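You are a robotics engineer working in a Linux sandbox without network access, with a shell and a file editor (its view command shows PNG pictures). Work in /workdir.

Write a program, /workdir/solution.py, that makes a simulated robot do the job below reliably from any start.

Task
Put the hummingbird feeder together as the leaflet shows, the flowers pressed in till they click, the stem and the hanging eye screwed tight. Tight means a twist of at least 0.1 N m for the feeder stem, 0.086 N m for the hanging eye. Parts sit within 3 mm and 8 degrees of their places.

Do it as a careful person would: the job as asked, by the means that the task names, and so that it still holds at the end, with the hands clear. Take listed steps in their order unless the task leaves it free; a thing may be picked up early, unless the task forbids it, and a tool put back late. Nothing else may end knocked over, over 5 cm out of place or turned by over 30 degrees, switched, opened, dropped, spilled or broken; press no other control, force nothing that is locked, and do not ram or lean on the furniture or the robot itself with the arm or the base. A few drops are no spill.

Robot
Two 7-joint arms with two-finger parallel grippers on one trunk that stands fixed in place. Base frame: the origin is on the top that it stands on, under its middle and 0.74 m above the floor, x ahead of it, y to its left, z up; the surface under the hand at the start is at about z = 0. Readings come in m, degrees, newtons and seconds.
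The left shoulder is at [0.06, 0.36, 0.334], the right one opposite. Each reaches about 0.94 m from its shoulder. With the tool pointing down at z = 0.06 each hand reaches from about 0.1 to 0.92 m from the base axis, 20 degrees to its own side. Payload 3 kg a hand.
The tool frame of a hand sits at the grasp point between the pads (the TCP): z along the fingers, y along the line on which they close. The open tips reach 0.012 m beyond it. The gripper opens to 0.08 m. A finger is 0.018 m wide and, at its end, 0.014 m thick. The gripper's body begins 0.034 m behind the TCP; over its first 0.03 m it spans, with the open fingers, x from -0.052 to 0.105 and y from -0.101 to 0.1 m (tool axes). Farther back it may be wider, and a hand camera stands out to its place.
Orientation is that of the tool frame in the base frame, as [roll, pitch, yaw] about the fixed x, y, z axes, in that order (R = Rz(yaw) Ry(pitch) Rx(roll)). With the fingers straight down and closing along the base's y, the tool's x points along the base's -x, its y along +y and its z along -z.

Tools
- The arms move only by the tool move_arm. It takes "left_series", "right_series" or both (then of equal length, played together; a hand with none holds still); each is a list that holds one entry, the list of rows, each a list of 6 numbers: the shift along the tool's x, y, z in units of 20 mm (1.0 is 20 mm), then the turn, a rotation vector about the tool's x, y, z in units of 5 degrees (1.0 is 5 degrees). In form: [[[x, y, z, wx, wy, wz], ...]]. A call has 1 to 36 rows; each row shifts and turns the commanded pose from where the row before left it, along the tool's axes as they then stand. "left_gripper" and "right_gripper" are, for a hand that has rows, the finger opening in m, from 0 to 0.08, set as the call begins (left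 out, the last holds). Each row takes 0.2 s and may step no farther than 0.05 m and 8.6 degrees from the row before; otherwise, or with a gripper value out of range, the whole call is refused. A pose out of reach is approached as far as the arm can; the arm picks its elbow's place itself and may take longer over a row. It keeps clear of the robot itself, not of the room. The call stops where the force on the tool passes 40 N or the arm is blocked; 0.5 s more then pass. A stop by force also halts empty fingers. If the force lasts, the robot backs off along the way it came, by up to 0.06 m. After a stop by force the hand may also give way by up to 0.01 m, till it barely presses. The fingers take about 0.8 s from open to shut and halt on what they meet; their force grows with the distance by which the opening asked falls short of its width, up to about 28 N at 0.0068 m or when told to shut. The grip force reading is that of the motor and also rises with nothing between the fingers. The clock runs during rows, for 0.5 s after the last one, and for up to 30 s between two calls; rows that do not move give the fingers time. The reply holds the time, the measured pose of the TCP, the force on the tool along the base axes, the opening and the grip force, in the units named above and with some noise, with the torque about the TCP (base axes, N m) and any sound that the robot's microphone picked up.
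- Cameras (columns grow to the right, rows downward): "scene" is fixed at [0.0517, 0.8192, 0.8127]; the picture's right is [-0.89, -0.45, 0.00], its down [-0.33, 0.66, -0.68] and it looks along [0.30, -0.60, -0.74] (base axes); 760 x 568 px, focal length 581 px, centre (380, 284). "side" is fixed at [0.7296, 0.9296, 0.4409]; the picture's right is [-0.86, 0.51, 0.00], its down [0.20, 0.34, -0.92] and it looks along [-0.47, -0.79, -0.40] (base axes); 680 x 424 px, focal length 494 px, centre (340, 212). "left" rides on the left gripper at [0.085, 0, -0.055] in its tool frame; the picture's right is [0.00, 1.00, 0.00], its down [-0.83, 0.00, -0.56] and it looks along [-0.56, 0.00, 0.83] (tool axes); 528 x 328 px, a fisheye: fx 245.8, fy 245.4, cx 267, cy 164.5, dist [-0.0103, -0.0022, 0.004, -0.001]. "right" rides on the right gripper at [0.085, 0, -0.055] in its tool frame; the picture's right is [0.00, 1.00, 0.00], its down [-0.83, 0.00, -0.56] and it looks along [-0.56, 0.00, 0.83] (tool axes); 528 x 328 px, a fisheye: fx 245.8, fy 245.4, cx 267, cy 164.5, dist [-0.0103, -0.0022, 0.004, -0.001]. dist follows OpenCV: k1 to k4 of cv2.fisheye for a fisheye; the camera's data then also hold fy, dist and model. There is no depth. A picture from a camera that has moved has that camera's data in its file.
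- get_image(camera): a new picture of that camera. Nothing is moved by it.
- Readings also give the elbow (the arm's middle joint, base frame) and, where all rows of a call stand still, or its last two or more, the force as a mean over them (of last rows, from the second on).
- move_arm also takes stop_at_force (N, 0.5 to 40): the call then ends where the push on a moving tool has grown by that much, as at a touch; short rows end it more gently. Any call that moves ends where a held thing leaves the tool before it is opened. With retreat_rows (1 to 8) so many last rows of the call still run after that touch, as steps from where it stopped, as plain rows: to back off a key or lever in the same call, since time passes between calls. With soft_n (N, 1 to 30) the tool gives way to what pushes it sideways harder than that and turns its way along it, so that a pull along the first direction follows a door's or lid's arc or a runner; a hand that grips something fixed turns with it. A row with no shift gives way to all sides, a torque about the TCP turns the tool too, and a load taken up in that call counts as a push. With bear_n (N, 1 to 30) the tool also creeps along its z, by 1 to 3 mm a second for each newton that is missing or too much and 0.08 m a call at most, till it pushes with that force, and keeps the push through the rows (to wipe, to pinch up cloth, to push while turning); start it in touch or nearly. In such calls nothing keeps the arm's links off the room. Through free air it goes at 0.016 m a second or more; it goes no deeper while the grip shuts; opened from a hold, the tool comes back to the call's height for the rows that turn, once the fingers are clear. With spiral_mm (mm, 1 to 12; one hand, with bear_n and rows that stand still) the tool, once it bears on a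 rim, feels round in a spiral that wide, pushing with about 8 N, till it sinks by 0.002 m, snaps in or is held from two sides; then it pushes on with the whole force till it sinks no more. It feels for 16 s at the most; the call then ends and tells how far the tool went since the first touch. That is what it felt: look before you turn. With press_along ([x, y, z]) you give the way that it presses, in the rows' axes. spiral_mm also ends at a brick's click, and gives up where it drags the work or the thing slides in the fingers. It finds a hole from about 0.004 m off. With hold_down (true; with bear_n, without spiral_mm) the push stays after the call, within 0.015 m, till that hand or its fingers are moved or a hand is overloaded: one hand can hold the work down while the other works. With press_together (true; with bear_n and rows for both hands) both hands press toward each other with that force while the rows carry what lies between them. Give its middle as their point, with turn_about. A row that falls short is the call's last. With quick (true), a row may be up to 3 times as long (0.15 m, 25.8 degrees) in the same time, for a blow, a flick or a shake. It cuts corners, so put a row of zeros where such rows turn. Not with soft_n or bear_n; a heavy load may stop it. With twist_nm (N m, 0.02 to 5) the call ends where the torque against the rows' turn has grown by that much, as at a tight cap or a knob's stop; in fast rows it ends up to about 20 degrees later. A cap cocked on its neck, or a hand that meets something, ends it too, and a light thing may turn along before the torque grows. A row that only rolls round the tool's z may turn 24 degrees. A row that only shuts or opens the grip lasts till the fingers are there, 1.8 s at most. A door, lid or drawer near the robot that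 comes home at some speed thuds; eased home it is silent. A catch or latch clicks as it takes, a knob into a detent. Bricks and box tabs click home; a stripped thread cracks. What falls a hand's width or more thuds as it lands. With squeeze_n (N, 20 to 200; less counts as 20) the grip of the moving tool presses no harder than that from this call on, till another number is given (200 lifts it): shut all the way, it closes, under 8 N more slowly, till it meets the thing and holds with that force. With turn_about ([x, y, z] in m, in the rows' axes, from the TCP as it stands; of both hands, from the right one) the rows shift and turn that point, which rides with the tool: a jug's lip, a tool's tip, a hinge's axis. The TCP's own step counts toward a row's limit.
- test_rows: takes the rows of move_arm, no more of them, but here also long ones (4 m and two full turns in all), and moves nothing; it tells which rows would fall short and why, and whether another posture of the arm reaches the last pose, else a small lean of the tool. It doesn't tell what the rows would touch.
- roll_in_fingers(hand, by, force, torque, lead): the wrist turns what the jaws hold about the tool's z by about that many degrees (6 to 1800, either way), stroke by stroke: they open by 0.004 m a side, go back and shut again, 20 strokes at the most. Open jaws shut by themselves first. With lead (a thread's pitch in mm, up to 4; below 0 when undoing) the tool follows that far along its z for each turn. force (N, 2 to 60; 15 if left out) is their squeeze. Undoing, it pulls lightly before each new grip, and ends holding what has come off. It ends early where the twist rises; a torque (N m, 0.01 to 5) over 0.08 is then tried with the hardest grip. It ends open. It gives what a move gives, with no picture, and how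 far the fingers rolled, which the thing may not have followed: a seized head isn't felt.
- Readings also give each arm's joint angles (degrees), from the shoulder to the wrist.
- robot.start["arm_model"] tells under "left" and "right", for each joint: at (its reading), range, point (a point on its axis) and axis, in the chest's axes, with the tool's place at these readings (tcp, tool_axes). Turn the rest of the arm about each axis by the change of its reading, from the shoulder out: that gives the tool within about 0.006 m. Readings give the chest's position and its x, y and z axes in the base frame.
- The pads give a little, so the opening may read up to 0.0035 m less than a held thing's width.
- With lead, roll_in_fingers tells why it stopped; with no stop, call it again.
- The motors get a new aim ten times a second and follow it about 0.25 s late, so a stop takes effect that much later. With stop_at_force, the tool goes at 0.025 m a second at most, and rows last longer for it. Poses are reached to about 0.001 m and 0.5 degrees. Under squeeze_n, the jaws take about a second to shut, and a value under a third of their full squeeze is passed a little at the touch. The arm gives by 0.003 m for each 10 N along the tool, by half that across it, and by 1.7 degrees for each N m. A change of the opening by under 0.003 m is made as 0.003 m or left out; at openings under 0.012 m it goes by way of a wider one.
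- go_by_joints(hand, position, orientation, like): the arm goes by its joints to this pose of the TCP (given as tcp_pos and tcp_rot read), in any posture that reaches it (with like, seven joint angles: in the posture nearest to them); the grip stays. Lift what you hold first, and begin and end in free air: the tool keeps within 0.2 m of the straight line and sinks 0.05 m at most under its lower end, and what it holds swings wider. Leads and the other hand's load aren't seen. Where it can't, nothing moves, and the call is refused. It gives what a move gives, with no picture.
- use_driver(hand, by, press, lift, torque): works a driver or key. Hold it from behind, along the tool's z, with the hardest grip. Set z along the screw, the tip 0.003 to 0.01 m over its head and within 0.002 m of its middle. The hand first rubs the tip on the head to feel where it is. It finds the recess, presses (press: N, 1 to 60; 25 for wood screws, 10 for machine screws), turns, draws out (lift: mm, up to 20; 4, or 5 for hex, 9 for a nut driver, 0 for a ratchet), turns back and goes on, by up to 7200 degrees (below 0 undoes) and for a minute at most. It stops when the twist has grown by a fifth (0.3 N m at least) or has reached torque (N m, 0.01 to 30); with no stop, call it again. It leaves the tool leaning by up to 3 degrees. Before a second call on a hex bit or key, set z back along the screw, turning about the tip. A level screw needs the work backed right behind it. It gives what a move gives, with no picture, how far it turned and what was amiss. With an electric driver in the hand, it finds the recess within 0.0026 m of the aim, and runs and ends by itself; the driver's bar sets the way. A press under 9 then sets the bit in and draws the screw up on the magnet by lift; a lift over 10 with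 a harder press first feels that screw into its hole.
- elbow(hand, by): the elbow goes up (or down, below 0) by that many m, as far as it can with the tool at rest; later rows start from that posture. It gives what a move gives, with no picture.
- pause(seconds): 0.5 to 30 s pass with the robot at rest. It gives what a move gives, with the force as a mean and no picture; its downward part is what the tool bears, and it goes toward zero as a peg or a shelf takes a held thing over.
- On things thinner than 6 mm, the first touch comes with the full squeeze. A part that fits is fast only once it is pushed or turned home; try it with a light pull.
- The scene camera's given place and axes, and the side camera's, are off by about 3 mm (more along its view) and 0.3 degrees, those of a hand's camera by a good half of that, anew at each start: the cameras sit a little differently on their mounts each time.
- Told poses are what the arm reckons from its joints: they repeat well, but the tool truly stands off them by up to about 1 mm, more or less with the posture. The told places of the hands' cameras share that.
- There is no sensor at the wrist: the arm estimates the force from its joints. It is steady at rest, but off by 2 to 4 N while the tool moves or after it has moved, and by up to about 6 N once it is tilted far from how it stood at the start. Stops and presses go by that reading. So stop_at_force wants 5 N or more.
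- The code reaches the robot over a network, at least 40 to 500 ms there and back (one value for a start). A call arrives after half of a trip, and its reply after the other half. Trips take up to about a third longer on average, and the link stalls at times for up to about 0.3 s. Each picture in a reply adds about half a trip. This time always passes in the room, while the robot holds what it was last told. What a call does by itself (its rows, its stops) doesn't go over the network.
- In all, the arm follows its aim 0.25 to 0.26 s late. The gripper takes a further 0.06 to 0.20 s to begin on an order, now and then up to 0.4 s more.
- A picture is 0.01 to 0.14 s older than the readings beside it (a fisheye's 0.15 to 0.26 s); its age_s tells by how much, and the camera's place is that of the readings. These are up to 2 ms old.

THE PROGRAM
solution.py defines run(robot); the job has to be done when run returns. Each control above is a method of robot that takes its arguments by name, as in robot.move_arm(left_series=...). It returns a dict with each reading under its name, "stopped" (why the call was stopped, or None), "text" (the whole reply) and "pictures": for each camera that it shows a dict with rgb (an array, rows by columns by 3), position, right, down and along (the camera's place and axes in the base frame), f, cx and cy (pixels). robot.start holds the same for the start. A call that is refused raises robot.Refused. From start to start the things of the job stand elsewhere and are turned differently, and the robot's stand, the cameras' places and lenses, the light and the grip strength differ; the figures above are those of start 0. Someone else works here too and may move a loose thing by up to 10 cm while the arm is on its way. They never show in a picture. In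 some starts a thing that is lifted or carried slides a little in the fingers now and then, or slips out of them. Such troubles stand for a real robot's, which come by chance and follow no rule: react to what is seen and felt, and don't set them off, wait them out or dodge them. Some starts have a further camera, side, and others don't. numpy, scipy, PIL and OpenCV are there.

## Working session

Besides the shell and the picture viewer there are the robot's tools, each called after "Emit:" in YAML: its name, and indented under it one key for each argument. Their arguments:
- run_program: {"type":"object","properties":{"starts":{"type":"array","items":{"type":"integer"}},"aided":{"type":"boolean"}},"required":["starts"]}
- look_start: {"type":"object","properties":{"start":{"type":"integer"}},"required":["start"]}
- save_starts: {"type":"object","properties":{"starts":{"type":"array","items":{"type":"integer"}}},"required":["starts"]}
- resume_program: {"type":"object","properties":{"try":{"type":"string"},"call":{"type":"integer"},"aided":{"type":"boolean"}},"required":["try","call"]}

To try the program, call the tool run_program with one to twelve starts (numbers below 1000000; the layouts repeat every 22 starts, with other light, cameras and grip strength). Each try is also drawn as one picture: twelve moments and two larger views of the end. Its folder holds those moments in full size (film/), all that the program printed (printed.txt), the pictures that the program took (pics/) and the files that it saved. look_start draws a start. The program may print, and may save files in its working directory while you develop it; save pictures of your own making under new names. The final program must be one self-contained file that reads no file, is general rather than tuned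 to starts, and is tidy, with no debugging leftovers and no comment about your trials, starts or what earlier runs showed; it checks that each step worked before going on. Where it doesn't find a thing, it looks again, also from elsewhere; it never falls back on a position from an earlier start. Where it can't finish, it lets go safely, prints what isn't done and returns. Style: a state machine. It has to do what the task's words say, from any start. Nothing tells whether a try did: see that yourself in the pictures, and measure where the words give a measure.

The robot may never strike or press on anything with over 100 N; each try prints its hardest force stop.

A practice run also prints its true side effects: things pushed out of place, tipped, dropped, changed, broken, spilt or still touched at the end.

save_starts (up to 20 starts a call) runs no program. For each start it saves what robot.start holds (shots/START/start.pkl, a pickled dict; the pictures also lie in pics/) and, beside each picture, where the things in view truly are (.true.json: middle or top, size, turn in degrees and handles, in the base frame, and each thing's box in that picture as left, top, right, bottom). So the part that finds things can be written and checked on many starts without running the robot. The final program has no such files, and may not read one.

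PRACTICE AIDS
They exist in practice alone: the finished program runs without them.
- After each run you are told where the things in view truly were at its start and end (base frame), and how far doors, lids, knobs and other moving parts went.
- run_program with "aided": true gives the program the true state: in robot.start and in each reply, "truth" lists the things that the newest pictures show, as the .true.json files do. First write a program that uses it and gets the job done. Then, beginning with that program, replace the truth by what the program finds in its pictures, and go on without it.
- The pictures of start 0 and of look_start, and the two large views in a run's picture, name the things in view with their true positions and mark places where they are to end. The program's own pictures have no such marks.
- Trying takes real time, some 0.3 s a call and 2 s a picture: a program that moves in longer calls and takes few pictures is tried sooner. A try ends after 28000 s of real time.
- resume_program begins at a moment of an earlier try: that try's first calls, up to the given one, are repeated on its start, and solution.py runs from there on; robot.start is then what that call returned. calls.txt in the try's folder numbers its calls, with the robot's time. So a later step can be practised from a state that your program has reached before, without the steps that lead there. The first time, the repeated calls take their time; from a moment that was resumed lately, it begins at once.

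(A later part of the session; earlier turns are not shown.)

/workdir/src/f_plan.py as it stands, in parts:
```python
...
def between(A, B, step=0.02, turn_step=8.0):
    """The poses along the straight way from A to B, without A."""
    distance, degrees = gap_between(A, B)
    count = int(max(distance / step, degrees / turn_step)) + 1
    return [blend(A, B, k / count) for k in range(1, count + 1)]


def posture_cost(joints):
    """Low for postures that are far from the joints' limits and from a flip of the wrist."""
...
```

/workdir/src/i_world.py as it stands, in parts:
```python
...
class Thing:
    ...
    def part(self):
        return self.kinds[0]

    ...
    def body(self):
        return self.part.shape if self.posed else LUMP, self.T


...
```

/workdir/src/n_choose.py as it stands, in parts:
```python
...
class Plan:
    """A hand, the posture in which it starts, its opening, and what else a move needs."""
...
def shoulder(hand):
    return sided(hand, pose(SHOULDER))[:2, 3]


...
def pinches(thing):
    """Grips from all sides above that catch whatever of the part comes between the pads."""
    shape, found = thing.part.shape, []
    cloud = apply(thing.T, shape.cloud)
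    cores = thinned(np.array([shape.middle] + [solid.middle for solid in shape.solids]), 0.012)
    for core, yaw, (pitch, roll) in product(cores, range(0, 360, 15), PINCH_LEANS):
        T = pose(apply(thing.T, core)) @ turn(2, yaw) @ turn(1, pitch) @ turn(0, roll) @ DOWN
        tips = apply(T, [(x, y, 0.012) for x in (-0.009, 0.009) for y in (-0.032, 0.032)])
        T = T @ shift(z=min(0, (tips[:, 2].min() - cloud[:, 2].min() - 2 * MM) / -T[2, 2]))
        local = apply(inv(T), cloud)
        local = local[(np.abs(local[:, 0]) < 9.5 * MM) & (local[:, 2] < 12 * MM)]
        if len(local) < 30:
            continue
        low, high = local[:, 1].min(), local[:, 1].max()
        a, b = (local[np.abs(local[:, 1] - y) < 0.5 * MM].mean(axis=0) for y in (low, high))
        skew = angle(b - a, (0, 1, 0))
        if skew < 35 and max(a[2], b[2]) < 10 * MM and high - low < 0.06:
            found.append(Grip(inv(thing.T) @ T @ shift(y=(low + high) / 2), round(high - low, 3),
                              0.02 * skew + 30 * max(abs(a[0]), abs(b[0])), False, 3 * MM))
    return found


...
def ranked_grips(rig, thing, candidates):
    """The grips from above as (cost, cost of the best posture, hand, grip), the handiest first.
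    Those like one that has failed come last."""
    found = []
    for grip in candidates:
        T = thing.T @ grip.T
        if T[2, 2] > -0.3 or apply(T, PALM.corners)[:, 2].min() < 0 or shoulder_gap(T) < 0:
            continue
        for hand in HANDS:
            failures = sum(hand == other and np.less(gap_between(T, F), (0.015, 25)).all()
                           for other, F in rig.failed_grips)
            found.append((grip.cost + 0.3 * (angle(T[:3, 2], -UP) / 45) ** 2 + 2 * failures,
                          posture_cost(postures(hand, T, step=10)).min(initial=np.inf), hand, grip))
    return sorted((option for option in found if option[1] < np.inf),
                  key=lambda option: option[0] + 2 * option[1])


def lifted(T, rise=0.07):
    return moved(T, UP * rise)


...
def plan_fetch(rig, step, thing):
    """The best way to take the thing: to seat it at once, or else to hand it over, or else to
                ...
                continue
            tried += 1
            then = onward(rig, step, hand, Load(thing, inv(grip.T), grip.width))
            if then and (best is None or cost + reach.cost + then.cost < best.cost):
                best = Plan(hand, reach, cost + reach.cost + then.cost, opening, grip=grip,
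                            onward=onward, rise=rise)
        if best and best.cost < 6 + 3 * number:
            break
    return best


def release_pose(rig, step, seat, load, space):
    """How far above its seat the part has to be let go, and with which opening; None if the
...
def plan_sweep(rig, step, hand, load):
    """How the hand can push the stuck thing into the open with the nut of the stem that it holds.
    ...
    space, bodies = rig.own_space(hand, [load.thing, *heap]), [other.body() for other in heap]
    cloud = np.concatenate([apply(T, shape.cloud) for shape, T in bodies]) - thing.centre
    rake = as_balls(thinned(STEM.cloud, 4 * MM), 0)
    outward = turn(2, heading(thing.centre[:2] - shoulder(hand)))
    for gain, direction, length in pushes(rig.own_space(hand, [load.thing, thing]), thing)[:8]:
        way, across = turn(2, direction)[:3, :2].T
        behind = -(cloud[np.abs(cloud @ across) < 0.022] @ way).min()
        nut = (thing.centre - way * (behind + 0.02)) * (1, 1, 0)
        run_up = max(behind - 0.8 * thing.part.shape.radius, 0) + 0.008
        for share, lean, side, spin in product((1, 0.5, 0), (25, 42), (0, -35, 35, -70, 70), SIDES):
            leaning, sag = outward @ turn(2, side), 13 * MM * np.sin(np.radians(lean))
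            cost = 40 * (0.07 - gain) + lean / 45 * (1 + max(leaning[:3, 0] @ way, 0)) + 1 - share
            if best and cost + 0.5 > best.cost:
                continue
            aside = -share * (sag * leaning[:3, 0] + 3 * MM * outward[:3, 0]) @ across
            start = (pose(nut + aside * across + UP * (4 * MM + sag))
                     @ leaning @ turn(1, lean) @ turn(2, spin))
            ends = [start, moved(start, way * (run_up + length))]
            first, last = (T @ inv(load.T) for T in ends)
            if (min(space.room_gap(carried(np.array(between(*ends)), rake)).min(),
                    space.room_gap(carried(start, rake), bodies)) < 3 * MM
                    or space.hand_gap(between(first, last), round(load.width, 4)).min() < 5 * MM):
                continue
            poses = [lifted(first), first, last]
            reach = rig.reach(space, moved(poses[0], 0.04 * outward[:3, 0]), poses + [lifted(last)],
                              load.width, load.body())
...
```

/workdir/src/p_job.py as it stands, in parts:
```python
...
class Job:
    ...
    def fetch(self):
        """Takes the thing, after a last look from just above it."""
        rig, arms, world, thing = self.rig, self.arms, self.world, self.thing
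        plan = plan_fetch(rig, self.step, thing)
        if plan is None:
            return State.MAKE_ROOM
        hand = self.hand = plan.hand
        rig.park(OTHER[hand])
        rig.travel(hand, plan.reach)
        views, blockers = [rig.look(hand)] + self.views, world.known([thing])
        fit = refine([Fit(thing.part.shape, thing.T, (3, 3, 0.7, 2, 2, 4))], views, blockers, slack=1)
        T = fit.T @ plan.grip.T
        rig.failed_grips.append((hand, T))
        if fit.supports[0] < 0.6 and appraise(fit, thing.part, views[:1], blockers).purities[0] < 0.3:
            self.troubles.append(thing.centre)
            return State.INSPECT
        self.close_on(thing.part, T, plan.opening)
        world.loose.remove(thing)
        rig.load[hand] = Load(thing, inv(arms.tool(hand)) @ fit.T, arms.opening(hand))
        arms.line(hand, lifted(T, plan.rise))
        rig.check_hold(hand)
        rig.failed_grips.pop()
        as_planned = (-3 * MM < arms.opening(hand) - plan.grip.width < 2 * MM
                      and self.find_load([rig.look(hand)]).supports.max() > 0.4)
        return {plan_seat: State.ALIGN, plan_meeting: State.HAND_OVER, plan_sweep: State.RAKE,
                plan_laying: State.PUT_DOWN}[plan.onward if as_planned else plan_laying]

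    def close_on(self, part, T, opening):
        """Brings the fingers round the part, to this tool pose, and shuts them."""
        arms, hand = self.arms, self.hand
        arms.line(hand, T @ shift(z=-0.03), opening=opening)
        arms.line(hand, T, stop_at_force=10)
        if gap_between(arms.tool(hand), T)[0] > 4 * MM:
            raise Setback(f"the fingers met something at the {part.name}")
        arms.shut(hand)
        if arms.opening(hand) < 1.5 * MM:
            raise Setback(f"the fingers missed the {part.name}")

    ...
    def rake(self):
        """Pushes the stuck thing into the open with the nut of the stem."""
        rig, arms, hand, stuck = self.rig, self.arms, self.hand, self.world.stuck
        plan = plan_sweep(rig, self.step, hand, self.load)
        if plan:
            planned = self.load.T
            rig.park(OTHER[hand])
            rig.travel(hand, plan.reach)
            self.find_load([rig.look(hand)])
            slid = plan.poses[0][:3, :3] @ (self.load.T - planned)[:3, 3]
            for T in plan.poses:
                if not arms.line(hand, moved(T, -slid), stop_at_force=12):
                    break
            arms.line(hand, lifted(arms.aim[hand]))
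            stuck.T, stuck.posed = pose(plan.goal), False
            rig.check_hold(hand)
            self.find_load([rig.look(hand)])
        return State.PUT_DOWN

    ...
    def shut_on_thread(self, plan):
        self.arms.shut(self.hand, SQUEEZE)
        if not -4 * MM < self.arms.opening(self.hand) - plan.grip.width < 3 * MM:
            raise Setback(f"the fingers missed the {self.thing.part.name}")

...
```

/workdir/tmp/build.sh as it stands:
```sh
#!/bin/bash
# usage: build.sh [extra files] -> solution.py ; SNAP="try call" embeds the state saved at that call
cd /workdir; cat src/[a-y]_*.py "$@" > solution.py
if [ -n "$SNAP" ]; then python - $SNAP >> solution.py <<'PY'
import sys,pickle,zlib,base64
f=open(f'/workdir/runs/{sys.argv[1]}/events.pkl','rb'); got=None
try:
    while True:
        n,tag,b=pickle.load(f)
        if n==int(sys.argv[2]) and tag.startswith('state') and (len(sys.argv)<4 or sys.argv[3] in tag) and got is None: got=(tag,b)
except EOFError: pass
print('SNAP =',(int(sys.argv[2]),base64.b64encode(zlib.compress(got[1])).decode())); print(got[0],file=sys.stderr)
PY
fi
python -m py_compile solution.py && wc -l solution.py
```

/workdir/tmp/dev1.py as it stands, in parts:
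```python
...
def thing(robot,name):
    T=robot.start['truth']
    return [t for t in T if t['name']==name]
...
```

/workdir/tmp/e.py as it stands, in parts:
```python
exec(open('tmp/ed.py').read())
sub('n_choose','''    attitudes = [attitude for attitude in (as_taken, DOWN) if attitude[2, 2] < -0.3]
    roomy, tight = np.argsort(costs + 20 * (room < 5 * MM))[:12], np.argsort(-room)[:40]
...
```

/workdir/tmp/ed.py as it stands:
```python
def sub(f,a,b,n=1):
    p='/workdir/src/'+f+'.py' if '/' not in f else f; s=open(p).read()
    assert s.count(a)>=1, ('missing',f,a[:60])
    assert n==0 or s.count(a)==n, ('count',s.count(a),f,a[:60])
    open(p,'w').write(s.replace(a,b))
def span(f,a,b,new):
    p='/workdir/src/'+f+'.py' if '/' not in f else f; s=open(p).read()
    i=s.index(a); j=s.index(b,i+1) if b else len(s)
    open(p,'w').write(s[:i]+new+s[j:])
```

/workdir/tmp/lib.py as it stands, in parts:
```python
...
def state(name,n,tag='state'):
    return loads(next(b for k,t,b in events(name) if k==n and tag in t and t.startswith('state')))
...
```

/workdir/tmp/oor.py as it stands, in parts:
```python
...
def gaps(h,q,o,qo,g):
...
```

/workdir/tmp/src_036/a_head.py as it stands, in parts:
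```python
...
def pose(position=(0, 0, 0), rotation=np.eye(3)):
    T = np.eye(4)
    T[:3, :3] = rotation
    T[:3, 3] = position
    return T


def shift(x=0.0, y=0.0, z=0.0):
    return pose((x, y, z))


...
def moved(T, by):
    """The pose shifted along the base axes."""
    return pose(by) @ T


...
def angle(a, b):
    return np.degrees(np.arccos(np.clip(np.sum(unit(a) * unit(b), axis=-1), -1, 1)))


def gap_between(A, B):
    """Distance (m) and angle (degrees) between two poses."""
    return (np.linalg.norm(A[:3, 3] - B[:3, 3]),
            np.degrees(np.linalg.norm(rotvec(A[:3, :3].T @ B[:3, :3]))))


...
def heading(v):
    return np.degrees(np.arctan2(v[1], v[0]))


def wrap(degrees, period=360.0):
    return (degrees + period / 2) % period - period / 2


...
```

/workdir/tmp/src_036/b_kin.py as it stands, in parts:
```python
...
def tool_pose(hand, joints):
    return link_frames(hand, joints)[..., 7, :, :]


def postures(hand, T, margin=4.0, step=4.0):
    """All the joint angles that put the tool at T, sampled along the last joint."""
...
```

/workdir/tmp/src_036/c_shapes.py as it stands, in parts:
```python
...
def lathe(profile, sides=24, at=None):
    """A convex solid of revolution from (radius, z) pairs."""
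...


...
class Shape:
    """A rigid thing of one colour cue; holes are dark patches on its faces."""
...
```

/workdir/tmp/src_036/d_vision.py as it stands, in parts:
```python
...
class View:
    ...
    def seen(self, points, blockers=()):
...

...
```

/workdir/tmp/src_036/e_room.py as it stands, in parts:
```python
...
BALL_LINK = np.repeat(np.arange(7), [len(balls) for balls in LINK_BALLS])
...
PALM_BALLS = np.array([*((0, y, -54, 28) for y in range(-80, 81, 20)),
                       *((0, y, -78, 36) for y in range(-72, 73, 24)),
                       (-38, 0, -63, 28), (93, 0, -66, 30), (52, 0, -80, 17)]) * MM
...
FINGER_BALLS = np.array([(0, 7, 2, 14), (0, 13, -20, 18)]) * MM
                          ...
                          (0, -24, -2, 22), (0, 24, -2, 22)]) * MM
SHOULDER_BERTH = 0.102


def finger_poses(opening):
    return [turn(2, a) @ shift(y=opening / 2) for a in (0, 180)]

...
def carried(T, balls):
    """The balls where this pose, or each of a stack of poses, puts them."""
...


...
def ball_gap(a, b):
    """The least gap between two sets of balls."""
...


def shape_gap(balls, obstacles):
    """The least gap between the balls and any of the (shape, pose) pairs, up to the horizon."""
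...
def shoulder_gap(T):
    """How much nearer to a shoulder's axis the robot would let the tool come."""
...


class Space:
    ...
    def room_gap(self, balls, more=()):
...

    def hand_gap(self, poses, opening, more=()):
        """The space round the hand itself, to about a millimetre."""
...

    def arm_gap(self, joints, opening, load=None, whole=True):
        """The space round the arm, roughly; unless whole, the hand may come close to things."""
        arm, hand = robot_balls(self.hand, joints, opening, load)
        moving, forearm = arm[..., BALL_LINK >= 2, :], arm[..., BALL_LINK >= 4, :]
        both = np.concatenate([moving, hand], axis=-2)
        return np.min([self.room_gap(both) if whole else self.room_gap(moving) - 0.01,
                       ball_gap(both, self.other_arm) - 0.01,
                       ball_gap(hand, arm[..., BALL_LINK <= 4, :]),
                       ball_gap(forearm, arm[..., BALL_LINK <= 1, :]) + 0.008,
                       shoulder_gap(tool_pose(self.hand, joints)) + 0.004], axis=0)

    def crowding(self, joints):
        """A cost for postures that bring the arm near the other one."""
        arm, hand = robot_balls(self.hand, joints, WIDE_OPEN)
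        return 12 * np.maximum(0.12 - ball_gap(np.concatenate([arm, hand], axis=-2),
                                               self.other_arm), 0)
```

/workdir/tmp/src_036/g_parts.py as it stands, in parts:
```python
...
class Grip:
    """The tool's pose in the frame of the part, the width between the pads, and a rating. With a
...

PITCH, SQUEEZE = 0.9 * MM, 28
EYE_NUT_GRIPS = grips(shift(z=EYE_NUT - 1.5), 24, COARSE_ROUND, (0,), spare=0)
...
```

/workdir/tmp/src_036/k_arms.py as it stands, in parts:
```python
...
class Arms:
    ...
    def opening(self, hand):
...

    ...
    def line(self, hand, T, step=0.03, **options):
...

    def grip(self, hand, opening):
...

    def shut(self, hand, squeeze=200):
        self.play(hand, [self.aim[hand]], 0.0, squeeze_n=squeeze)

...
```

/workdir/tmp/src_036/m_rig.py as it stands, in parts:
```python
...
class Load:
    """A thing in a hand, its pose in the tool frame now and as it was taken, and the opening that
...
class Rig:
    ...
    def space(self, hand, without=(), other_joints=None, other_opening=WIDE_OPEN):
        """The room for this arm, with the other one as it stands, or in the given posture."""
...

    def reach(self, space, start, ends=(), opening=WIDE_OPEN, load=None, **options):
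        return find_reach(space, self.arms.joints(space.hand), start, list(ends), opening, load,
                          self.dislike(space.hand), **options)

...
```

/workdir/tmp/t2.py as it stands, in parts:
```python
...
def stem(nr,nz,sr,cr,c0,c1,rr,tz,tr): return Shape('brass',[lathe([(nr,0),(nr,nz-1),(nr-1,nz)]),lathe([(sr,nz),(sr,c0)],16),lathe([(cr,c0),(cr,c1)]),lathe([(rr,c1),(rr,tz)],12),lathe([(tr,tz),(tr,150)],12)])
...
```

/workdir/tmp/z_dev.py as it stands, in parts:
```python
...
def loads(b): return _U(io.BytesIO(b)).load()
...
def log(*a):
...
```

```bash
cd /workdir; cat src/f_plan.py | sed -n 1,115p; cat tmp/t65.py; grep -n -B3 -A3 "has left the fingers" runs/035_start220/log.txt runs/035_start231/log.txt | cut -c1-200 | head -40
```

```text
# --------------------------------------------------------------------------------------------
# Postures and ways
# --------------------------------------------------------------------------------------------

TRAVEL_GAP = 0.02


def between(A, B, step=0.02, turn_step=8.0):
    """The poses along the straight way from A to B, without A."""
    distance, degrees = gap_between(A, B)
    count = int(max(distance / step, degrees / turn_step)) + 1
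    return [blend(A, B, k / count) for k in range(1, count + 1)]


def posture_cost(joints):
    """Low for postures that are far from the joints' limits and from a flip of the wrist."""
    return (0.002 * np.maximum(25 - joint_margin(joints), 0) ** 2
            + 0.003 * np.maximum(20 - joints[..., 5], 0) ** 2
            + 0.006 * np.abs(joints[..., 2]) + 0.003 * np.abs(joints[..., 4])
            + 0.02 * np.maximum(np.abs(joints[..., 4]) - 100, 0)
            + 0.01 * np.maximum(np.abs(joints[..., 0]) - 90, 0))


class Reach:
    """The posture in which the arm starts on a straight way, and what it costs."""

    def __init__(self, joints, cost):
        self.joints, self.cost = joints, cost


def find_reach(space, now, start, ends, opening, load=None, extra_cost=None, least=0.004):
    """A posture at the start pose, in free air, from which the tool can go straight through the
    end poses. None if there is none."""
    options = postures(space.hand, start)
    if not len(options):
        return None
    cost = posture_cost(options) + 0.003 * np.abs(options - now).max(axis=1)
    if extra_cost:
        cost += extra_cost(options)
    order = np.argsort(cost)[:60]
    options, cost = options[order], cost[order]
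    gap = space.arm_gap(options, opening, load)
    crowding = space.crowding(np.linspace(options, (options + now) / 2, 3)).max(axis=0)
    cost += np.where(gap > least, 20 * np.maximum(0.03 - gap, 0) + crowding, np.inf)
    poses = [T for A, B in zip([start] + ends, ends) for T in between(A, B, 0.03, 15)]
    for _ in range(4):
        best = np.argmin(cost)
        if np.isinf(cost[best]):
            break
        if not poses:
            return Reach(options[best], cost[best])
        track = follow(space.hand, options[best], poses)
        if track is not None and space.arm_gap(track, opening, whole=False).min() > 0.004:
            return Reach(options[best], cost[best] + posture_cost(track).max())
        cost[np.abs(options - options[best]).max(axis=1) < 15] = np.inf
    return None


def find_route(space, start, goal, opening, load=None, refused=()):
    """Postures that lead from start to goal in free air, the goal last, without the legs that
    the robot has refused. None if there are none."""
    hand, random = space.hand, np.random.default_rng(0)
    ends = np.array([start, goal])
    end_gaps = space.arm_gap(ends, opening, load)

    def free(a, b):
        count = int(np.abs(b - a).max() / 2.5) + 2
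        steps = np.linspace(a, b, count)
        near = np.abs(steps[:, None] - ends).max(axis=2)
        needed = np.minimum(TRAVEL_GAP, (end_gaps - 0.003 + 0.001 * near).min(axis=1))
        return not is_refused(a, b) and all(
            (space.arm_gap(steps[k::4], opening, load) > needed[k::4]).all()
            for k in (2, 0, 1, 3) if k < count)

    def is_refused(a, b):
        return any(np.abs(leg - pair).max() < 15 for leg in refused for pair in ([a, b], [b, a]))

    def raised(joints):
        T = tool_pose(hand, joints)
        track = follow(hand, joints, [moved(T, UP * z) for z in np.arange(0.03, 0.31, 0.03)])
        return [] if track is None else [q for q in track[2::3] if elbow_is_up(q)]

    if free(start, goal):
        return [goal]
    trees = [[[end]] + [[end, q] for q in raised(end) if free(end, q)] for end in ends]
    pairs = sorted(((a, b) for a in trees[0] for b in trees[1]), key=lambda p: len(p[0] + p[1]))
    way = next((a + b[::-1] for a, b in pairs if free(a[-1], b[-1])), None)
    for attempt in range(300):
        if way:
            break
        side = attempt % 2
        aim = np.clip((start + goal) / 2 + random.normal(0, 25 + attempt / 6, 7),
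                      JOINT_RANGE[:, 0] + 10, JOINT_RANGE[:, 1] - 10)
        branch = min(trees[side], key=lambda path: np.linalg.norm(path[-1] - aim))
        aim = branch[-1] + (aim - branch[-1]) * min(1, 40 / np.abs(aim - branch[-1]).max())
        if elbow_is_up(aim) and aim[5] > 0 and free(branch[-1], aim):
            trees[side].append(branch + [aim])
            other = min(trees[1 - side], key=lambda path: np.linalg.norm(path[-1] - aim))
            if free(aim, other[-1]):
                way = (branch + [aim] + other[::-1])[::1 - 2 * side]
    if not way:
        return None
    route, at = [], 0
    while at < len(way) - 1:
        at = next((k for k in range(len(way) - 1, at + 1, -1) if free(way[at], way[k])), at + 1)
        route.append(way[at])
    return route


def short_legs(hand, start, goal):
    """Cuts a move of the joints into legs on which the tool strays little from a straight line."""
    points = tool_pose(hand, np.linspace(start, goal, 11))[:, :3, 3]
    stray = np.linalg.norm(points - np.linspace(points[0], points[-1], 11), axis=1).max()
exec(open('tmp/lib.py').read())
import re
cases=[('037_start318',331),('038_start318',384)]
for name in ('035_start220','035_start232'):
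    try: L=open(f'runs/{name}/log.txt').read()
    except: continue
    for m in re.finditer(r'\[(\d+) \d+s\] INSPECT -> FETCH \(.feeder stem',L): cases.append((name,int(m[1])))
for name,n in cases:
    try: job=state(name,n,'fetch')
    except Exception as e: print(name,n,'load',e); continue
    rig=job.rig; w=job.world
    if not w.stuck: continue
    t=time.time(); p=plan_fetch(rig,job.step,job.thing)
    s=p and p.onward is plan_sweep and plan_sweep(rig,job.step,p.hand,Load(job.thing,inv(p.grip.T),p.grip.width))
    print(name,n,w.stuck.part.name,w.stuck.centre,p and p.onward.__name__,s and (s.goal,s.poses[1][:3,3],s.poses[2][:3,3],round(s.cost,2)),'%.1fs'%(time.time()-t))
runs/035_start220/log.txt-133-[305 438s] HAND_OVER -> PUT_DOWN  cpu 3
runs/035_start220/log.txt-134-[305 438s] PUT_DOWN SETBACK there is no room to lay the feeder cover down 
runs/035_start220/log.txt-135-[306 441s] RECOVER -> SURVEY  cpu 0
runs/035_start220/log.txt:136:[307 444s] SURVEY SETBACK the feeder cover has left the fingers 
runs/035_start220/log.txt-137-[311 451s] RECOVER -> SURVEY  cpu 0
runs/035_start220/log.txt-138-[335 478s]   survey [(' cover', 235, 367), (' guard', 410, 347), ('r stem', 560, -311), ('flower', 423, -8), ('flower', 446, 59), ('flower', 177, -185), ('flower', 169, -
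runs/035_start220/log.txt-139-[335 478s] SURVEY -> CHOOSE  cpu 6
--
runs/035_start220/log.txt-374-[599 856s] MAKE_ROOM -> INSPECT  cpu 0
runs/035_start220/log.txt-375-[608 869s] INSPECT -> FETCH ('feeder stem', array([ 0.56, -0.31,  0.04]), 'tilt 0') cpu 1
runs/035_start220/log.txt-376-[614 883s]   fit | STEM d[ 0.16 -1.16 -0.19] r[-0.02 -0.02 -2.22] sup[0.83 0.66 0.89] n[206  78 264]
runs/035_start220/log.txt:377:[618 889s] FETCH SETBACK the feeder stem has left the fingers 
runs/035_start220/log.txt-378-[622 894s] RECOVER -> SURVEY  cpu 0
runs/035_start220/log.txt-379-[644 920s]   survey [(' guard', 410, 347), ('r stem', 560, -311), ('flower', 170, -317), ('flower', 502, 479), ('bead', 285, 540), ('bead', 462, 541)]
runs/035_start220/log.txt-380-[644 920s] SURVEY -> CHOOSE  cpu 6
--
runs/035_start220/log.txt-418-[776 1135s]   fit | STEM d[-0.24  0.15 -0.18] r[-0.16  0.18 -0.61] sup[0.91] n[208]
runs/035_start220/log.txt-419-[776 1135s]   fit | STEM d[-0.13  0.02 -0.04] r[-0.61  0.09 -0.51] sup[0.91] n[200]
runs/035_start220/log.txt-420-[776 1135s] RAKE -> PUT_DOWN  cpu 2
runs/035_start220/log.txt:421:[777 1138s] PUT_DOWN SETBACK the feeder stem has left the fingers 
runs/035_start220/log.txt-422-[781 1144s] RECOVER -> SURVEY  cpu 0
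runs/035_start220/log.txt-423-[804 1171s]   survey [(' guard', 410, 347), ('r stem', 554, -363), ('flower', 151, -260), ('flower', 502, 479), ('bead', 287, 542), ('bead', 462, 541)]
runs/035_start220/log.txt-424-[804 1171s] SURVEY -> CHOOSE  cpu 5
--
runs/035_start220/log.txt-646-[1171 1666s]   fit | EYE d[ 0.33 -0.18  0.19] r[-2.93  1.32  0.21] sup[0.82] n[88]
runs/035_start220/log.txt-647-[1171 1666s]   fit | EYE d[ 0.6  -0.37  0.02] r[-3.82  0.72  0.43] sup[0.83] n[90]
runs/035_start220/log.txt-648-[1171 1666s] FETCH -> HAND_OVER left cpu 1
runs/035_start220/log.txt:649:[1172 1668s] HAND_OVER SETBACK the hanging eye has left the fingers 
runs/035_start220/log.txt-650-[1176 1674s] RECOVER -> SURVEY  cpu 0
runs/035_start220/log.txt-651-[1189 1693s]   survey [('ng eye', 612, 426)]
runs/035_start220/log.txt-652-[1189 1693s] SURVEY -> CHOOSE  cpu 2
--
runs/035_start231/log.txt-392-[631 886s] CHOOSE -> INSPECT  cpu 0
runs/035_start231/log.txt-393-[638 896s] INSPECT -> FETCH ('feeder stem', array([ 0.41, -0.47,  0.05]), 'tilt 0') cpu 1
runs/035_start231/log.txt-394-[641 899s]   fit | STEM d[ 0.16 -0.72 -0.04] r[-0.33 -0.09  1.5 ] sup[0.82 0.55 0.82] n[140  34 173]
runs/035_start231/log.txt:395:[645 905s] FETCH SETBACK the feeder stem has left the fingers 
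runs/035_start231/log.txt-396-[649 910s] RECOVER -> SURVEY  cpu 0
runs/035_start231/log.txt-397-[672 937s]   survey [(' guard', 429, 71), ('r stem', 379, -448), ('ng eye', 429, 242), ('bead', 396, 317), ('bead', 418, -90)]
runs/035_start231/log.txt-398-[672 937s] SURVEY -> CHOOSE  cpu 6
```

```bash
cd /workdir; export OMP_NUM_THREADS=1 OPENBLAS_NUM_THREADS=1; cp -r src tmp/src_040
python - <<'E'
exec(open('tmp/ed.py').read())
sub('e_room','''SHOULDER_BERTH = 0.102
''','''SHOULDER_BERTH = 0.102
# What a hand holds meets the robot at about that distance, although there is nothing to be seen.
SLEEVE = Shape("pale", [lathe([(100, 0), (100, 330)], 36)], spacing=50)
SLEEVES = [(SLEEVE, shift(SHOULDER[0], y)) for y in (-0.36, 0.36)]
''')
sub('e_room','''        both = np.concatenate([moving, hand], axis=-2)
        return np.min([self.room_gap(both) if whole else self.room_gap(moving) - 0.01,
''','''        both = np.concatenate([moving, hand], axis=-2)
        held = hand[..., len(PALM_BALLS) + len(FINGER_BALLS):, :] if load else hand[..., -1:, :]
        return np.min([self.room_gap(both) if whole else self.room_gap(moving) - 0.01,
                       shape_gap(held, SLEEVES) + 0.012,
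''')
E
grep -n "def lathe" -A12 src/c_shapes.py; grep -n "class Solid" -A45 src/c_shapes.py; grep -n "class Shape" -A30 src/c_shapes.py
```

```text
77:def lathe(profile, sides=24, at=None):
78-    """A convex solid of revolution from (radius, z) pairs."""
79-    return Solid(placed(np.concatenate([circle(r, z, sides) for r, z in profile]), at))
80-
81-
82-def loop_edges(corners_mm, normal=UP, closed=True):
83-    """Points along a polygon that runs anticlockwise round the normal, with their tangent,
84-    outward direction and that normal."""
85-    corners = np.asarray(corners_mm, float) * MM
86-    rows = []
87-    for a, b in list(zip(corners, np.roll(corners, -1, axis=0)))[:None if closed else -1]:
88-        count = max(1, round(np.linalg.norm(b - a) / (1.2 * MM)))
89-        skip = 1 if count > 4 else 0
7:class Solid:
8-    """A convex body: its corners, its face planes and points along its edges."""
9-
10-    def __init__(self, corners_mm):
11-        self.corners = np.asarray(corners_mm, float) * MM
12-        self.middle = self.corners.mean(axis=0)
13-        hull = ConvexHull(self.corners)
14-        self.volume = hull.volume
15-        self.triangles = self.corners[hull.simplices]
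16-        self.planes = np.unique(hull.equations.round(7), axis=0)
17-        spacing = max(1.2 * MM, np.ptp(self.corners, axis=0).max() / 60)
18-        rows = []
19-        for face, (triangle, neighbours) in enumerate(zip(hull.simplices, hull.neighbors)):
20-            for k, other in enumerate(neighbours):
21-                n0, n1 = hull.equations[face, :3], hull.equations[other, :3]
22-                if other < face or n0 @ n1 > 0.9999:
23-                    continue
24-                a, b = self.corners[np.delete(triangle, k)]
25-                count = max(1, round(np.linalg.norm(b - a) / spacing))
26-                rows += [(a + (b - a) * (i + 0.5) / count, unit(b - a), n0, n1)
27-                         for i in range(count)]
28-        self.edges = np.array(rows)
29-
30-    def entry(self, origin, rays):
31-        """How far along each ray (1 is its end) it enters the solid; inf where it misses."""
32-        slope = rays @ self.planes[:, :3].T
33-        slope[np.abs(slope) < 1e-12] = 1e-12
34-        t = -(self.planes[:, :3] @ origin + self.planes[:, 3]) / slope
35-        enter = np.where(slope < 0, t, -np.inf).max(axis=1)
36-        leave = np.where(slope > 0, t, np.inf).min(axis=1)
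37-        return np.where((enter < leave) & (leave > 0), enter, np.inf)
38-
39-    def distance(self, points):
40-        """Distance from the solid, never too large; negative inside."""
41-        return (points @ self.planes[:, :3].T + self.planes[:, 3]).max(axis=-1)
42-
43-    def surface(self, spacing):
44-        points = [self.corners]
45-        for a, b, c in self.triangles:
46-            n = int(max(np.linalg.norm(b - a), np.linalg.norm(c - a), np.linalg.norm(c - b))
47-                    / (0.5 * spacing)) + 1
48-            i, j = np.triu_indices(n + 1)
49-            points.append(a + np.outer(i / n, b - a) + np.outer((j - i) / n, c - a))
50-        return thinned(np.concatenate(points), 0.75 * spacing)
51-
52-
95:class Shape:
96-    """A rigid thing of one colour cue; holes are dark patches on its faces."""
97-
98-    def __init__(self, cue, solids, holes=(), spacing=3.0, hidden=()):
99-        self.cue, self.solids = cue, list(solids)
100-        self.colour = "brass" if cue == "yellow" else cue
101-        self.holes = np.concatenate(holes) if holes else np.zeros((0, 4, 3))
102-        self.bodies = self.solids + list(hidden)
103-        self.corners = np.concatenate([s.corners for s in self.bodies])
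104-        self.middle = np.average([s.middle for s in self.solids], axis=0,
105-                                 weights=[s.volume ** (2 / 3) for s in self.solids])
106-        self.radius = np.linalg.norm(self.corners - self.middle, axis=1).max()
107-        self.edges = np.concatenate([s.edges for s in self.solids])
108-        self.cloud = np.concatenate([s.surface(spacing * MM) for s in self.bodies])
109-
110-    def entry(self, origin, rays):
111-        return np.min([s.entry(origin, rays) for s in self.bodies], axis=0)
112-
113-    def distance(self, points):
114-        return np.min([s.distance(points) for s in self.bodies], axis=0)
115-
116-    def contours(self, eye):
117-        """What shows from this point: (cue, points, outward directions) of outline and holes."""
118-        p, t, n0, n1 = np.moveaxis(self.edges, 1, 0)
119-        rim = np.sum((eye - p) * n0, axis=1) * np.sum((eye - p) * n1, axis=1) < 0
120-        p, out = p[rim], unit(np.cross(t[rim], p[rim] - eye))
121-        out *= np.sign(np.sum(out * (n0 + n1)[rim], axis=1))[:, None]
122-        rays = p + 1.0 * MM * out - eye
123-        free = np.all([np.isinf(s.entry(eye, rays)) for s in self.solids], axis=0)
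124-        free &= self.entry(eye, rays) > 1
125-        found = [(self.cue, p[free], out[free])]
```

```bash
cd /workdir; export OMP_NUM_THREADS=1 OPENBLAS_NUM_THREADS=1; python - <<'E'
exec(open('tmp/ed.py').read())
span('e_room','''        held = hand[''','''    def crowding''','''        gaps = [self.room_gap(both) if whole else self.room_gap(moving) - 0.01,
                ball_gap(both, self.other_arm) - 0.01,
                ball_gap(hand, arm[..., BALL_LINK <= 4, :]),
                ball_gap(forearm, arm[..., BALL_LINK <= 1, :]) + 0.008,
                shoulder_gap(tool_pose(self.hand, joints)) + 0.004]
        if load:
            held = hand[..., len(PALM_BALLS) + 2 * len(FINGER_BALLS):, :]
            gaps.append(shape_gap(held, SLEEVES) + 0.012)
        return np.min(gaps, axis=0)

''')
E
sed -n 138,165p src/e_room.py; cat tmp/ed.py
```

```text
    def hand_gap(self, poses, opening, more=()):
        """The space round the hand itself, to about a millimetre."""
        return self.room_gap(carried(np.asarray(poses), hand_skin(opening)), more)

    def arm_gap(self, joints, opening, load=None, whole=True):
        """The space round the arm, roughly; unless whole, the hand may come close to things."""
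        arm, hand = robot_balls(self.hand, joints, opening, load)
        moving, forearm = arm[..., BALL_LINK >= 2, :], arm[..., BALL_LINK >= 4, :]
        both = np.concatenate([moving, hand], axis=-2)
        gaps = [self.room_gap(both) if whole else self.room_gap(moving) - 0.01,
                ball_gap(both, self.other_arm) - 0.01,
                ball_gap(hand, arm[..., BALL_LINK <= 4, :]),
                ball_gap(forearm, arm[..., BALL_LINK <= 1, :]) + 0.008,
                shoulder_gap(tool_pose(self.hand, joints)) + 0.004]
        if load:
            held = hand[..., len(PALM_BALLS) + 2 * len(FINGER_BALLS):, :]
            gaps.append(shape_gap(held, SLEEVES) + 0.012)
        return np.min(gaps, axis=0)

    def crowding(self, joints):
        """A cost for postures that bring the arm near the other one."""
        arm, hand = robot_balls(self.hand, joints, WIDE_OPEN)
        return 12 * np.maximum(0.12 - ball_gap(np.concatenate([arm, hand], axis=-2),
                                               self.other_arm), 0)
def sub(f,a,b,n=1):
    p='/workdir/src/'+f+'.py' if '/' not in f else f; s=open(p).read()
    assert s.count(a)>=1, ('missing',f,a[:60])
    assert n==0 or s.count(a)==n, ('count',s.count(a),f,a[:60])
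    open(p,'w').write(s.replace(a,b))
def span(f,a,b,new):
    p='/workdir/src/'+f+'.py' if '/' not in f else f; s=open(p).read()
    i=s.index(a); j=s.index(b,i+1) if b else len(s)
    open(p,'w').write(s[:i]+new+s[j:])
```

```bash
cd /workdir; export OMP_NUM_THREADS=1 OPENBLAS_NUM_THREADS=1; python - <<'E'
exec(open('tmp/ed.py').read())
sub('n_choose','''        skew = angle(b - a, (0, 1, 0))
        if skew < 35 and max(a[2], b[2]) < 10 * MM and high - low < 0.06:
            found.append(Grip(inv(thing.T) @ T @ shift(y=(low + high) / 2), round(high - low, 3),
                              0.02 * skew + 30 * max(abs(a[0]), abs(b[0])), False, 3 * MM))
''','''        skew, spare = angle(b - a, (0, 1, 0)), min(10 * MM - max(a[2], b[2]), 3 * MM)
        if skew < 35 and spare > 0 and high - low < 0.06:
            found.append(Grip(inv(thing.T) @ T @ shift(y=(low + high) / 2), round(high - low, 3),
                              0.02 * skew + 30 * max(abs(a[0]), abs(b[0])), False, spare))
''')
sub('n_choose','''            failures = sum(hand == other and np.less(gap_between(T, F), (0.015, 25)).all()
                           for other, F in rig.failed_grips)
            found.append((grip.cost + 0.3 * (angle(T[:3, 2], -UP) / 45) ** 2 + 2 * failures,
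                          posture_cost(postures(hand, T, step=10)).min(initial=np.inf), hand, grip))
''','''            cost = grip.cost + 0.3 * (angle(T[:3, 2], -UP) / 45) ** 2 + 2 * rig.failures(hand, T)
            found.append((cost, posture_cost(postures(hand, T, step=10)).min(initial=np.inf), hand,
                          grip))
''')
sub('m_rig','''    def reach(self, space, start''','''    def failures(self, hand, T):
        """How often the hand has been at about this pose in vain."""
        return sum(hand == other and np.less(gap_between(T, F), (0.015, 25)).all()
                   for other, F in self.failed_poses)

    def reach(self, space, start''')
sub('m_rig','failed_grips','failed_poses')
sub('p_job','failed_grips','failed_poses',2)
span('n_choose','''            ends = [start, moved(start, way''','''    return best


def cramping''','''            end = moved(start, way * (run_up + length))
            first, last = start @ inv(load.T), end @ inv(load.T)
            swept = carried(np.array([start, *between(start, end, 0.01)]), rake)
            if (min(space.room_gap(swept).min(), space.room_gap(swept[0], bodies)) < 3 * MM
                    or shape_gap(swept, SLEEVES).min() < 0
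                    or space.hand_gap(between(first, last), round(load.width, 4)).min() < 5 * MM):
                continue
            cost += 2 * rig.failures(hand, first)
            poses = [lifted(first), first, last]
            reach = rig.reach(space, moved(poses[0], 0.04 * outward[:3, 0]), poses + [lifted(last)],
                              load.width, load.body())
            if reach and (best is None or cost + reach.cost < best.cost):
                best = Plan(hand, reach, cost + reach.cost, None, poses=poses, way=way, length=length)
''')
sub('p_job','''            arms.line(hand, lifted(arms.aim[hand]))
            stuck.T, stuck.posed = pose(plan.goal), False
''','''            short = np.linalg.norm((plan.poses[-1] - arms.aim[hand])[:2, 3])
            stuck.T, stuck.posed = pose(stuck.centre + plan.way * max(plan.length - short, 0)), False
            rig.failed_poses.append((hand, plan.poses[1]))
            arms.line(hand, lifted(arms.aim[hand]))
''')
sub('p_job','''        arms.line(hand, lifted(T, plan.rise))
''','''        arms.line(hand, lifted(T, 8 * MM))
        arms.line(hand, lifted(T, plan.rise), squeeze_n=FULL_SQUEEZE)
''')
sub('p_job','''        """Brings the fingers round the part, to this tool pose, and shuts them."""''','''        """Brings the fingers round the part, to this tool pose, and shuts them lightly, since they
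        may wedge it against the table."""''')
sub('p_job','''        arms.shut(hand)
        if arms.opening(hand) < 1.5 * MM:''','''        arms.shut(hand, LIGHT_SQUEEZE)
        if arms.opening(hand) < 1.5 * MM:''')
sub('k_arms','squeeze=200','squeeze=FULL_SQUEEZE')
sub('g_parts','PITCH, SQUEEZE = 0.9 * MM, 28','PITCH = 0.9 * MM\nLIGHT_SQUEEZE, THREAD_SQUEEZE, FULL_SQUEEZE = 20, 28, 200')
sub('p_job','self.hand, SQUEEZE)','self.hand, THREAD_SQUEEZE)')
E
grep -rn "failed_grips\|SQUEEZE" src tmp/x_compat.py tmp/z_dev.py | cut -c1-150; cat tmp/x_compat.py
cat > tmp/t65.py <<'E'
exec(open('tmp/lib.py').read())
import re
cases=[]
for d in sorted(glob.glob('runs/0[34]*')):
    name=d[5:]
    try: L=open(f'runs/{name}/log.txt').read()
    except: continue
    got=[]
    for m in re.finditer(r'\[(\d+) \d+s\] INSPECT -> FETCH \(.feeder stem[^\n]*\n(?:[^\n]*fit[^\n]*\n)*[^\n]*FETCH -> RAKE',L): got.append((name,int(m[1])))
    cases+=got[:1]
for name,n in cases:
    try: job=state(name,n,'fetch')
    except Exception as e: print(name,n,'load',e); continue
    rig=job.rig; w=job.world; rig.failed_poses=[]; rig.__dict__.setdefault('layings',[])
    if not w.stuck: continue
    try:
      for rep in range(2):
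        t=time.time(); p=plan_fetch(rig,job.step,job.thing)
        load=p and Load(job.thing,inv(p.grip.T),p.grip.width)
        s=p and p.onward is plan_sweep and plan_sweep(rig,job.step,p.hand,load)
        c=w.stuck.centre; sh=shoulder('left' if c[1]>0 else 'right')
        print(name,n,w.stuck.part.name,c,'d %.0f'%(1000*np.linalg.norm(c[:2]-sh)),p and p.onward.__name__,s and (p.hand,'dir %.0f'%wrap(heading(s.way)-heading(c[:2]-sh)),s.length,'d goal %.0f'%(1000*np.linalg.norm((c+s.way*s.length)[:2]-sh)),'lean %.0f'%angle(s.poses[1][:3,2],-UP),'nut d %.0f'%(1000*np.linalg.norm((s.poses[1]@load.T)[:2,3]-sh)),round(s.cost,2)),'%.1fs'%(time.time()-t))
        if s: rig.failed_poses.append((p.hand,s.poses[1]))
    except Exception as e: print(name,'ERR',repr(e))
E
python tmp/t65.py
```

```text
src/g_parts.py:119:LIGHT_SQUEEZE, THREAD_SQUEEZE, FULL_SQUEEZE = 20, 28, 200
src/k_arms.py:64:    def shut(self, hand, squeeze=FULL_SQUEEZE):
src/p_job.py:234:        arms.line(hand, lifted(T, plan.rise), squeeze_n=FULL_SQUEEZE)
src/p_job.py:250:        arms.shut(hand, LIGHT_SQUEEZE)
src/p_job.py:567:        self.arms.shut(self.hand, THREAD_SQUEEZE)
Job.clearings = 0
030_start0 563 feeding flower [ 0.17 -0.32  0.01] d 117 plan_sweep ('right', 'dir -82', np.float64(0.13), 'd goal 187', 'lean 42', 'nut d 111', np.float64(2.66)) 12.1s
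030_start0 563 feeding flower [ 0.17 -0.32  0.01] d 117 plan_sweep ('right', 'dir 83', np.float64(0.13), 'd goal 185', 'lean 42', 'nut d 113', np.float64(2.73)) 11.7s
030_start10 860 feeding flower [ 0.19 -0.37  0.01] d 133 plan_sweep ('right', 'dir -87', np.float64(0.13), 'd goal 191', 'lean 42', 'nut d 124', np.float64(2.3)) 5.6s
030_start10 860 feeding flower [ 0.19 -0.37  0.01] d 133 plan_sweep ('right', 'dir -72', np.float64(0.11), 'd goal 197', 'lean 42', 'nut d 115', np.float64(2.54)) 6.9s
030_start12 174 perch [ 0.18 -0.38  0.01] d 124 plan_sweep ('right', 'dir -83', np.float64(0.12), 'd goal 183', 'lean 42', 'nut d 115', np.float64(2.94)) 11.7s
030_start12 174 perch [ 0.18 -0.38  0.01] d 124 plan_sweep ('right', 'dir 97', np.float64(0.13), 'd goal 168', 'lean 42', 'nut d 129', np.float64(3.02)) 12.2s
031_start19 644 feeding flower [ 0.21 -0.34  0.01] d 147 plan_sweep ('right', 'dir -83', np.float64(0.12), 'd goal 201', 'lean 42', 'nut d 135', np.float64(2.54)) 19.0s
031_start19 644 feeding flower [ 0.21 -0.34  0.01] d 147 plan_sweep ('right', 'dir -83', np.float64(0.12), 'd goal 201', 'lean 42', 'nut d 135', np.float64(2.65)) 18.9s
031_start5 187 perch [ 0.24 -0.37  0.01] d 179 plan_sweep ('right', 'dir -28', np.float64(0.03), 'd goal 206', 'lean 42', 'nut d 138', np.float64(4.41)) 18.1s
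031_start5 187 perch [ 0.24 -0.37  0.01] d 179 plan_sweep ('right', 'dir -28', np.float64(0.03), 'd goal 206', 'lean 42', 'nut d 140', np.float64(4.45)) 19.1s
035_start220 668 feeding flower [ 0.17 -0.32  0.01] d 117 plan_sweep ('right', 'dir -82', np.float64(0.13), 'd goal 187', 'lean 42', 'nut d 111', np.float64(2.67)) 10.1s
035_start220 668 feeding flower [ 0.17 -0.32  0.01] d 117 plan_sweep ('right', 'dir 83', np.float64(0.13), 'd goal 185', 'lean 42', 'nut d 112', np.float64(2.72)) 11.3s
035_start232 175 perch [ 0.18 -0.38  0.01] d 125 plan_sweep ('right', 'dir -83', np.float64(0.11), 'd goal 177', 'lean 42', 'nut d 114', np.float64(2.97)) 11.4s
035_start232 175 perch [ 0.18 -0.38  0.01] d 125 plan_sweep ('right', 'dir 97', np.float64(0.13), 'd goal 168', 'lean 42', 'nut d 130', np.float64(3.05)) 11.8s
036_start313 186 perch [ 0.24 -0.37  0.01] d 179 plan_sweep ('right', 'dir -28', np.float64(0.03), 'd goal 206', 'lean 42', 'nut d 138', np.float64(4.29)) 20.1s
036_start313 186 perch [ 0.24 -0.37  0.01] d 179 plan_sweep ('right', 'dir -28', np.float64(0.03), 'd goal 206', 'lean 42', 'nut d 138', np.float64(4.47)) 19.8s
038_start318 331 perch [ 0.17 -0.39  0.01] d 115 plan_sweep ('right', 'dir -77', np.float64(0.13), 'd goal 192', 'lean 42', 'nut d 115', np.float64(2.9)) 8.5s
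038_start318 331 perch [ 0.17 -0.39  0.01] d 115 plan_sweep ('right', 'dir -77', np.float64(0.13), 'd goal 192', 'lean 42', 'nut d 115', np.float64(3.06)) 8.5s
039_start318 331 perch [ 0.17 -0.39  0.01] d 115 plan_sweep ('right', 'dir -77', np.float64(0.13), 'd goal 192', 'lean 42', 'nut d 115', np.float64(2.89)) 8.7s
039_start318 331 perch [ 0.17 -0.39  0.01] d 115 plan_sweep ('right', 'dir -77', np.float64(0.13), 'd goal 192', 'lean 42', 'nut d 115', np.float64(2.92)) 8.4s
040_start330 574 feeding flower [ 0.17 -0.32  0.01] d 116 plan_sweep ('right', 'dir 83', np.float64(0.13), 'd goal 184', 'lean 42', 'nut d 112', np.float64(2.7)) 11.1s
040_start330 574 feeding flower [ 0.17 -0.32  0.01] d 116 plan_sweep ('right', 'dir 83', np.float64(0.13), 'd goal 184', 'lean 42', 'nut d 112', np.float64(2.73)) 11.4s
040_start340 586 feeding flower [ 0.19 -0.37  0.01] d 134 plan_sweep ('right', 'dir -87', np.float64(0.13), 'd goal 192', 'lean 42', 'nut d 125', np.float64(2.3)) 5.4s
040_start340 586 feeding flower [ 0.19 -0.37  0.01] d 134 plan_sweep ('right', 'dir -72', np.float64(0.1), 'd goal 191', 'lean 42', 'nut d 117', np.float64(2.59)) 7.2s
040_start342 149 perch [ 0.18 -0.38  0.01] d 124 plan_sweep ('right', 'dir -83', np.float64(0.11), 'd goal 176', 'lean 42', 'nut d 115', np.float64(2.93)) 11.8s
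040_start342 149 perch [ 0.18 -0.38  0.01] d 124 plan_sweep ('right', 'dir -83', np.float64(0.11), 'd goal 176', 'lean 42', 'nut d 115', np.float64(2.94)) 12.7s
```

```bash
cd /workdir; export OMP_NUM_THREADS=1 OPENBLAS_NUM_THREADS=1; python - <<'E'
exec(open('tmp/ed.py').read())
sub('n_choose','''            cost += 2 * rig.failures(hand, first)
''','')
sub('n_choose','''        run_up = max(behind - 0.8 * thing.part.shape.radius, 0) + 0.008
''','''        run_up = max(behind - 0.8 * thing.part.shape.radius, 0) + 0.008
        gain -= 0.05 * rig.failures(hand, pose(nut))
''')
sub('n_choose','''                best = Plan(hand, reach, cost + reach.cost, None, poses=poses, way=way, length=length)
''','''                best = Plan(hand, reach, cost + reach.cost, None, poses=poses, nut=pose(nut), way=way,
                            length=length)
''')
sub('p_job','rig.failed_poses.append((hand, plan.poses[1]))','rig.failed_poses.append((hand, plan.nut))')
E
sed -i 's/rig.failed_poses.append((p.hand,s.poses\[1\]))/rig.failed_poses.append((p.hand,s.nut))/; s/^for name,n in cases:/for name,n in [c for c in cases if c[0][:3] in ("040","039")]:/' tmp/t65.py; python tmp/t65.py; tmp/build.sh tmp/z_dev.py; cat tmp/chk.py
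```

```text
039_start318 331 perch [ 0.17 -0.39  0.01] d 115 plan_sweep ('right', 'dir -77', np.float64(0.13), 'd goal 192', 'lean 42', 'nut d 115', np.float64(2.89)) 7.4s
039_start318 331 perch [ 0.17 -0.39  0.01] d 115 plan_sweep ('right', 'dir -92', np.float64(0.13), 'd goal 171', 'lean 42', 'nut d 131', np.float64(3.43)) 9.6s
040_start330 574 feeding flower [ 0.17 -0.32  0.01] d 116 plan_sweep ('right', 'dir 83', np.float64(0.13), 'd goal 184', 'lean 42', 'nut d 112', np.float64(2.7)) 10.8s
040_start330 574 feeding flower [ 0.17 -0.32  0.01] d 116 plan_sweep ('right', 'dir -82', np.float64(0.13), 'd goal 186', 'lean 42', 'nut d 117', np.float64(3.09)) 9.3s
040_start340 586 feeding flower [ 0.19 -0.37  0.01] d 134 plan_sweep ('right', 'dir -87', np.float64(0.13), 'd goal 192', 'lean 42', 'nut d 125', np.float64(2.3)) 5.5s
040_start340 586 feeding flower [ 0.19 -0.37  0.01] d 134 plan_sweep ('right', 'dir 63', np.float64(0.08), 'd goal 185', 'lean 42', 'nut d 112', np.float64(2.78)) 10.2s
040_start342 149 perch [ 0.18 -0.38  0.01] d 124 plan_sweep ('right', 'dir -83', np.float64(0.11), 'd goal 176', 'lean 42', 'nut d 115', np.float64(2.93)) 11.8s
040_start342 149 perch [ 0.18 -0.38  0.01] d 124 plan_sweep ('right', 'dir 97', np.float64(0.13), 'd goal 168', 'lean 42', 'nut d 129', np.float64(3.02)) 8.8s
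3192 solution.py
import sys,re,glob
for d in sorted(glob.glob(f'/workdir/runs/{sys.argv[1]}_start*')):
    L=open(d+'/log.txt').read(); M=open(d+'/moves.txt').read()
    heard=re.findall(r"'heard': '([^']*)'",M); h={k:heard.count(k) for k in set(heard)}
    out=[d.split('/')[-1],h]
    T=[l for l in L.splitlines() if 'TRUE' in l]
    w=lambda a:(a+180)%360-180
    if T:
        for l in T:
            if 'engage' in l: out.append('off'+re.search(r'off (\[[^]]*\])',l)[1].replace('  ',' ')+' z'+l.split()[-1])
        es=[l for l in T if 'engage' in l]
        s0=float(re.search(r'stem-basin (\S+)',[l for l in es if 'eye-stem' not in l][-1])[1])
        sm=[float(re.search(r'stem-basin (\S+)',l)[1]) for l in T if 'eye-stem' not in l][-1]
        s1=float(re.search(r'stem-basin (\S+)',T[-1])[1]); out.append('stem over %.0f then %.0f'%(w(s0-sm),w(s0-s1)))
        if 'eye-stem' in T[-1]:
            e0=float(re.search(r'eye-stem (\S+)',es[-1])[1]); out.append('eye over %.0f'%w(e0-float(re.search(r'eye-stem (\S+)',T[-1])[1])))
    out.append('extra screws %d'%L.count('TIGHTEN -> SCREW')); out.append('tests %d'%L.count(' TEST '))
    hops=[int(b)-int(a) for a,b in re.findall(r'\[(\d+) \d+s\] ALIGN -> INSERT.*\n(?:.*  fit.*\n)*\[(\d+) \d+s\] INSERT',L)]; out.append('insert calls %s'%[x for x in hops if x>2])
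    print(*out)
```

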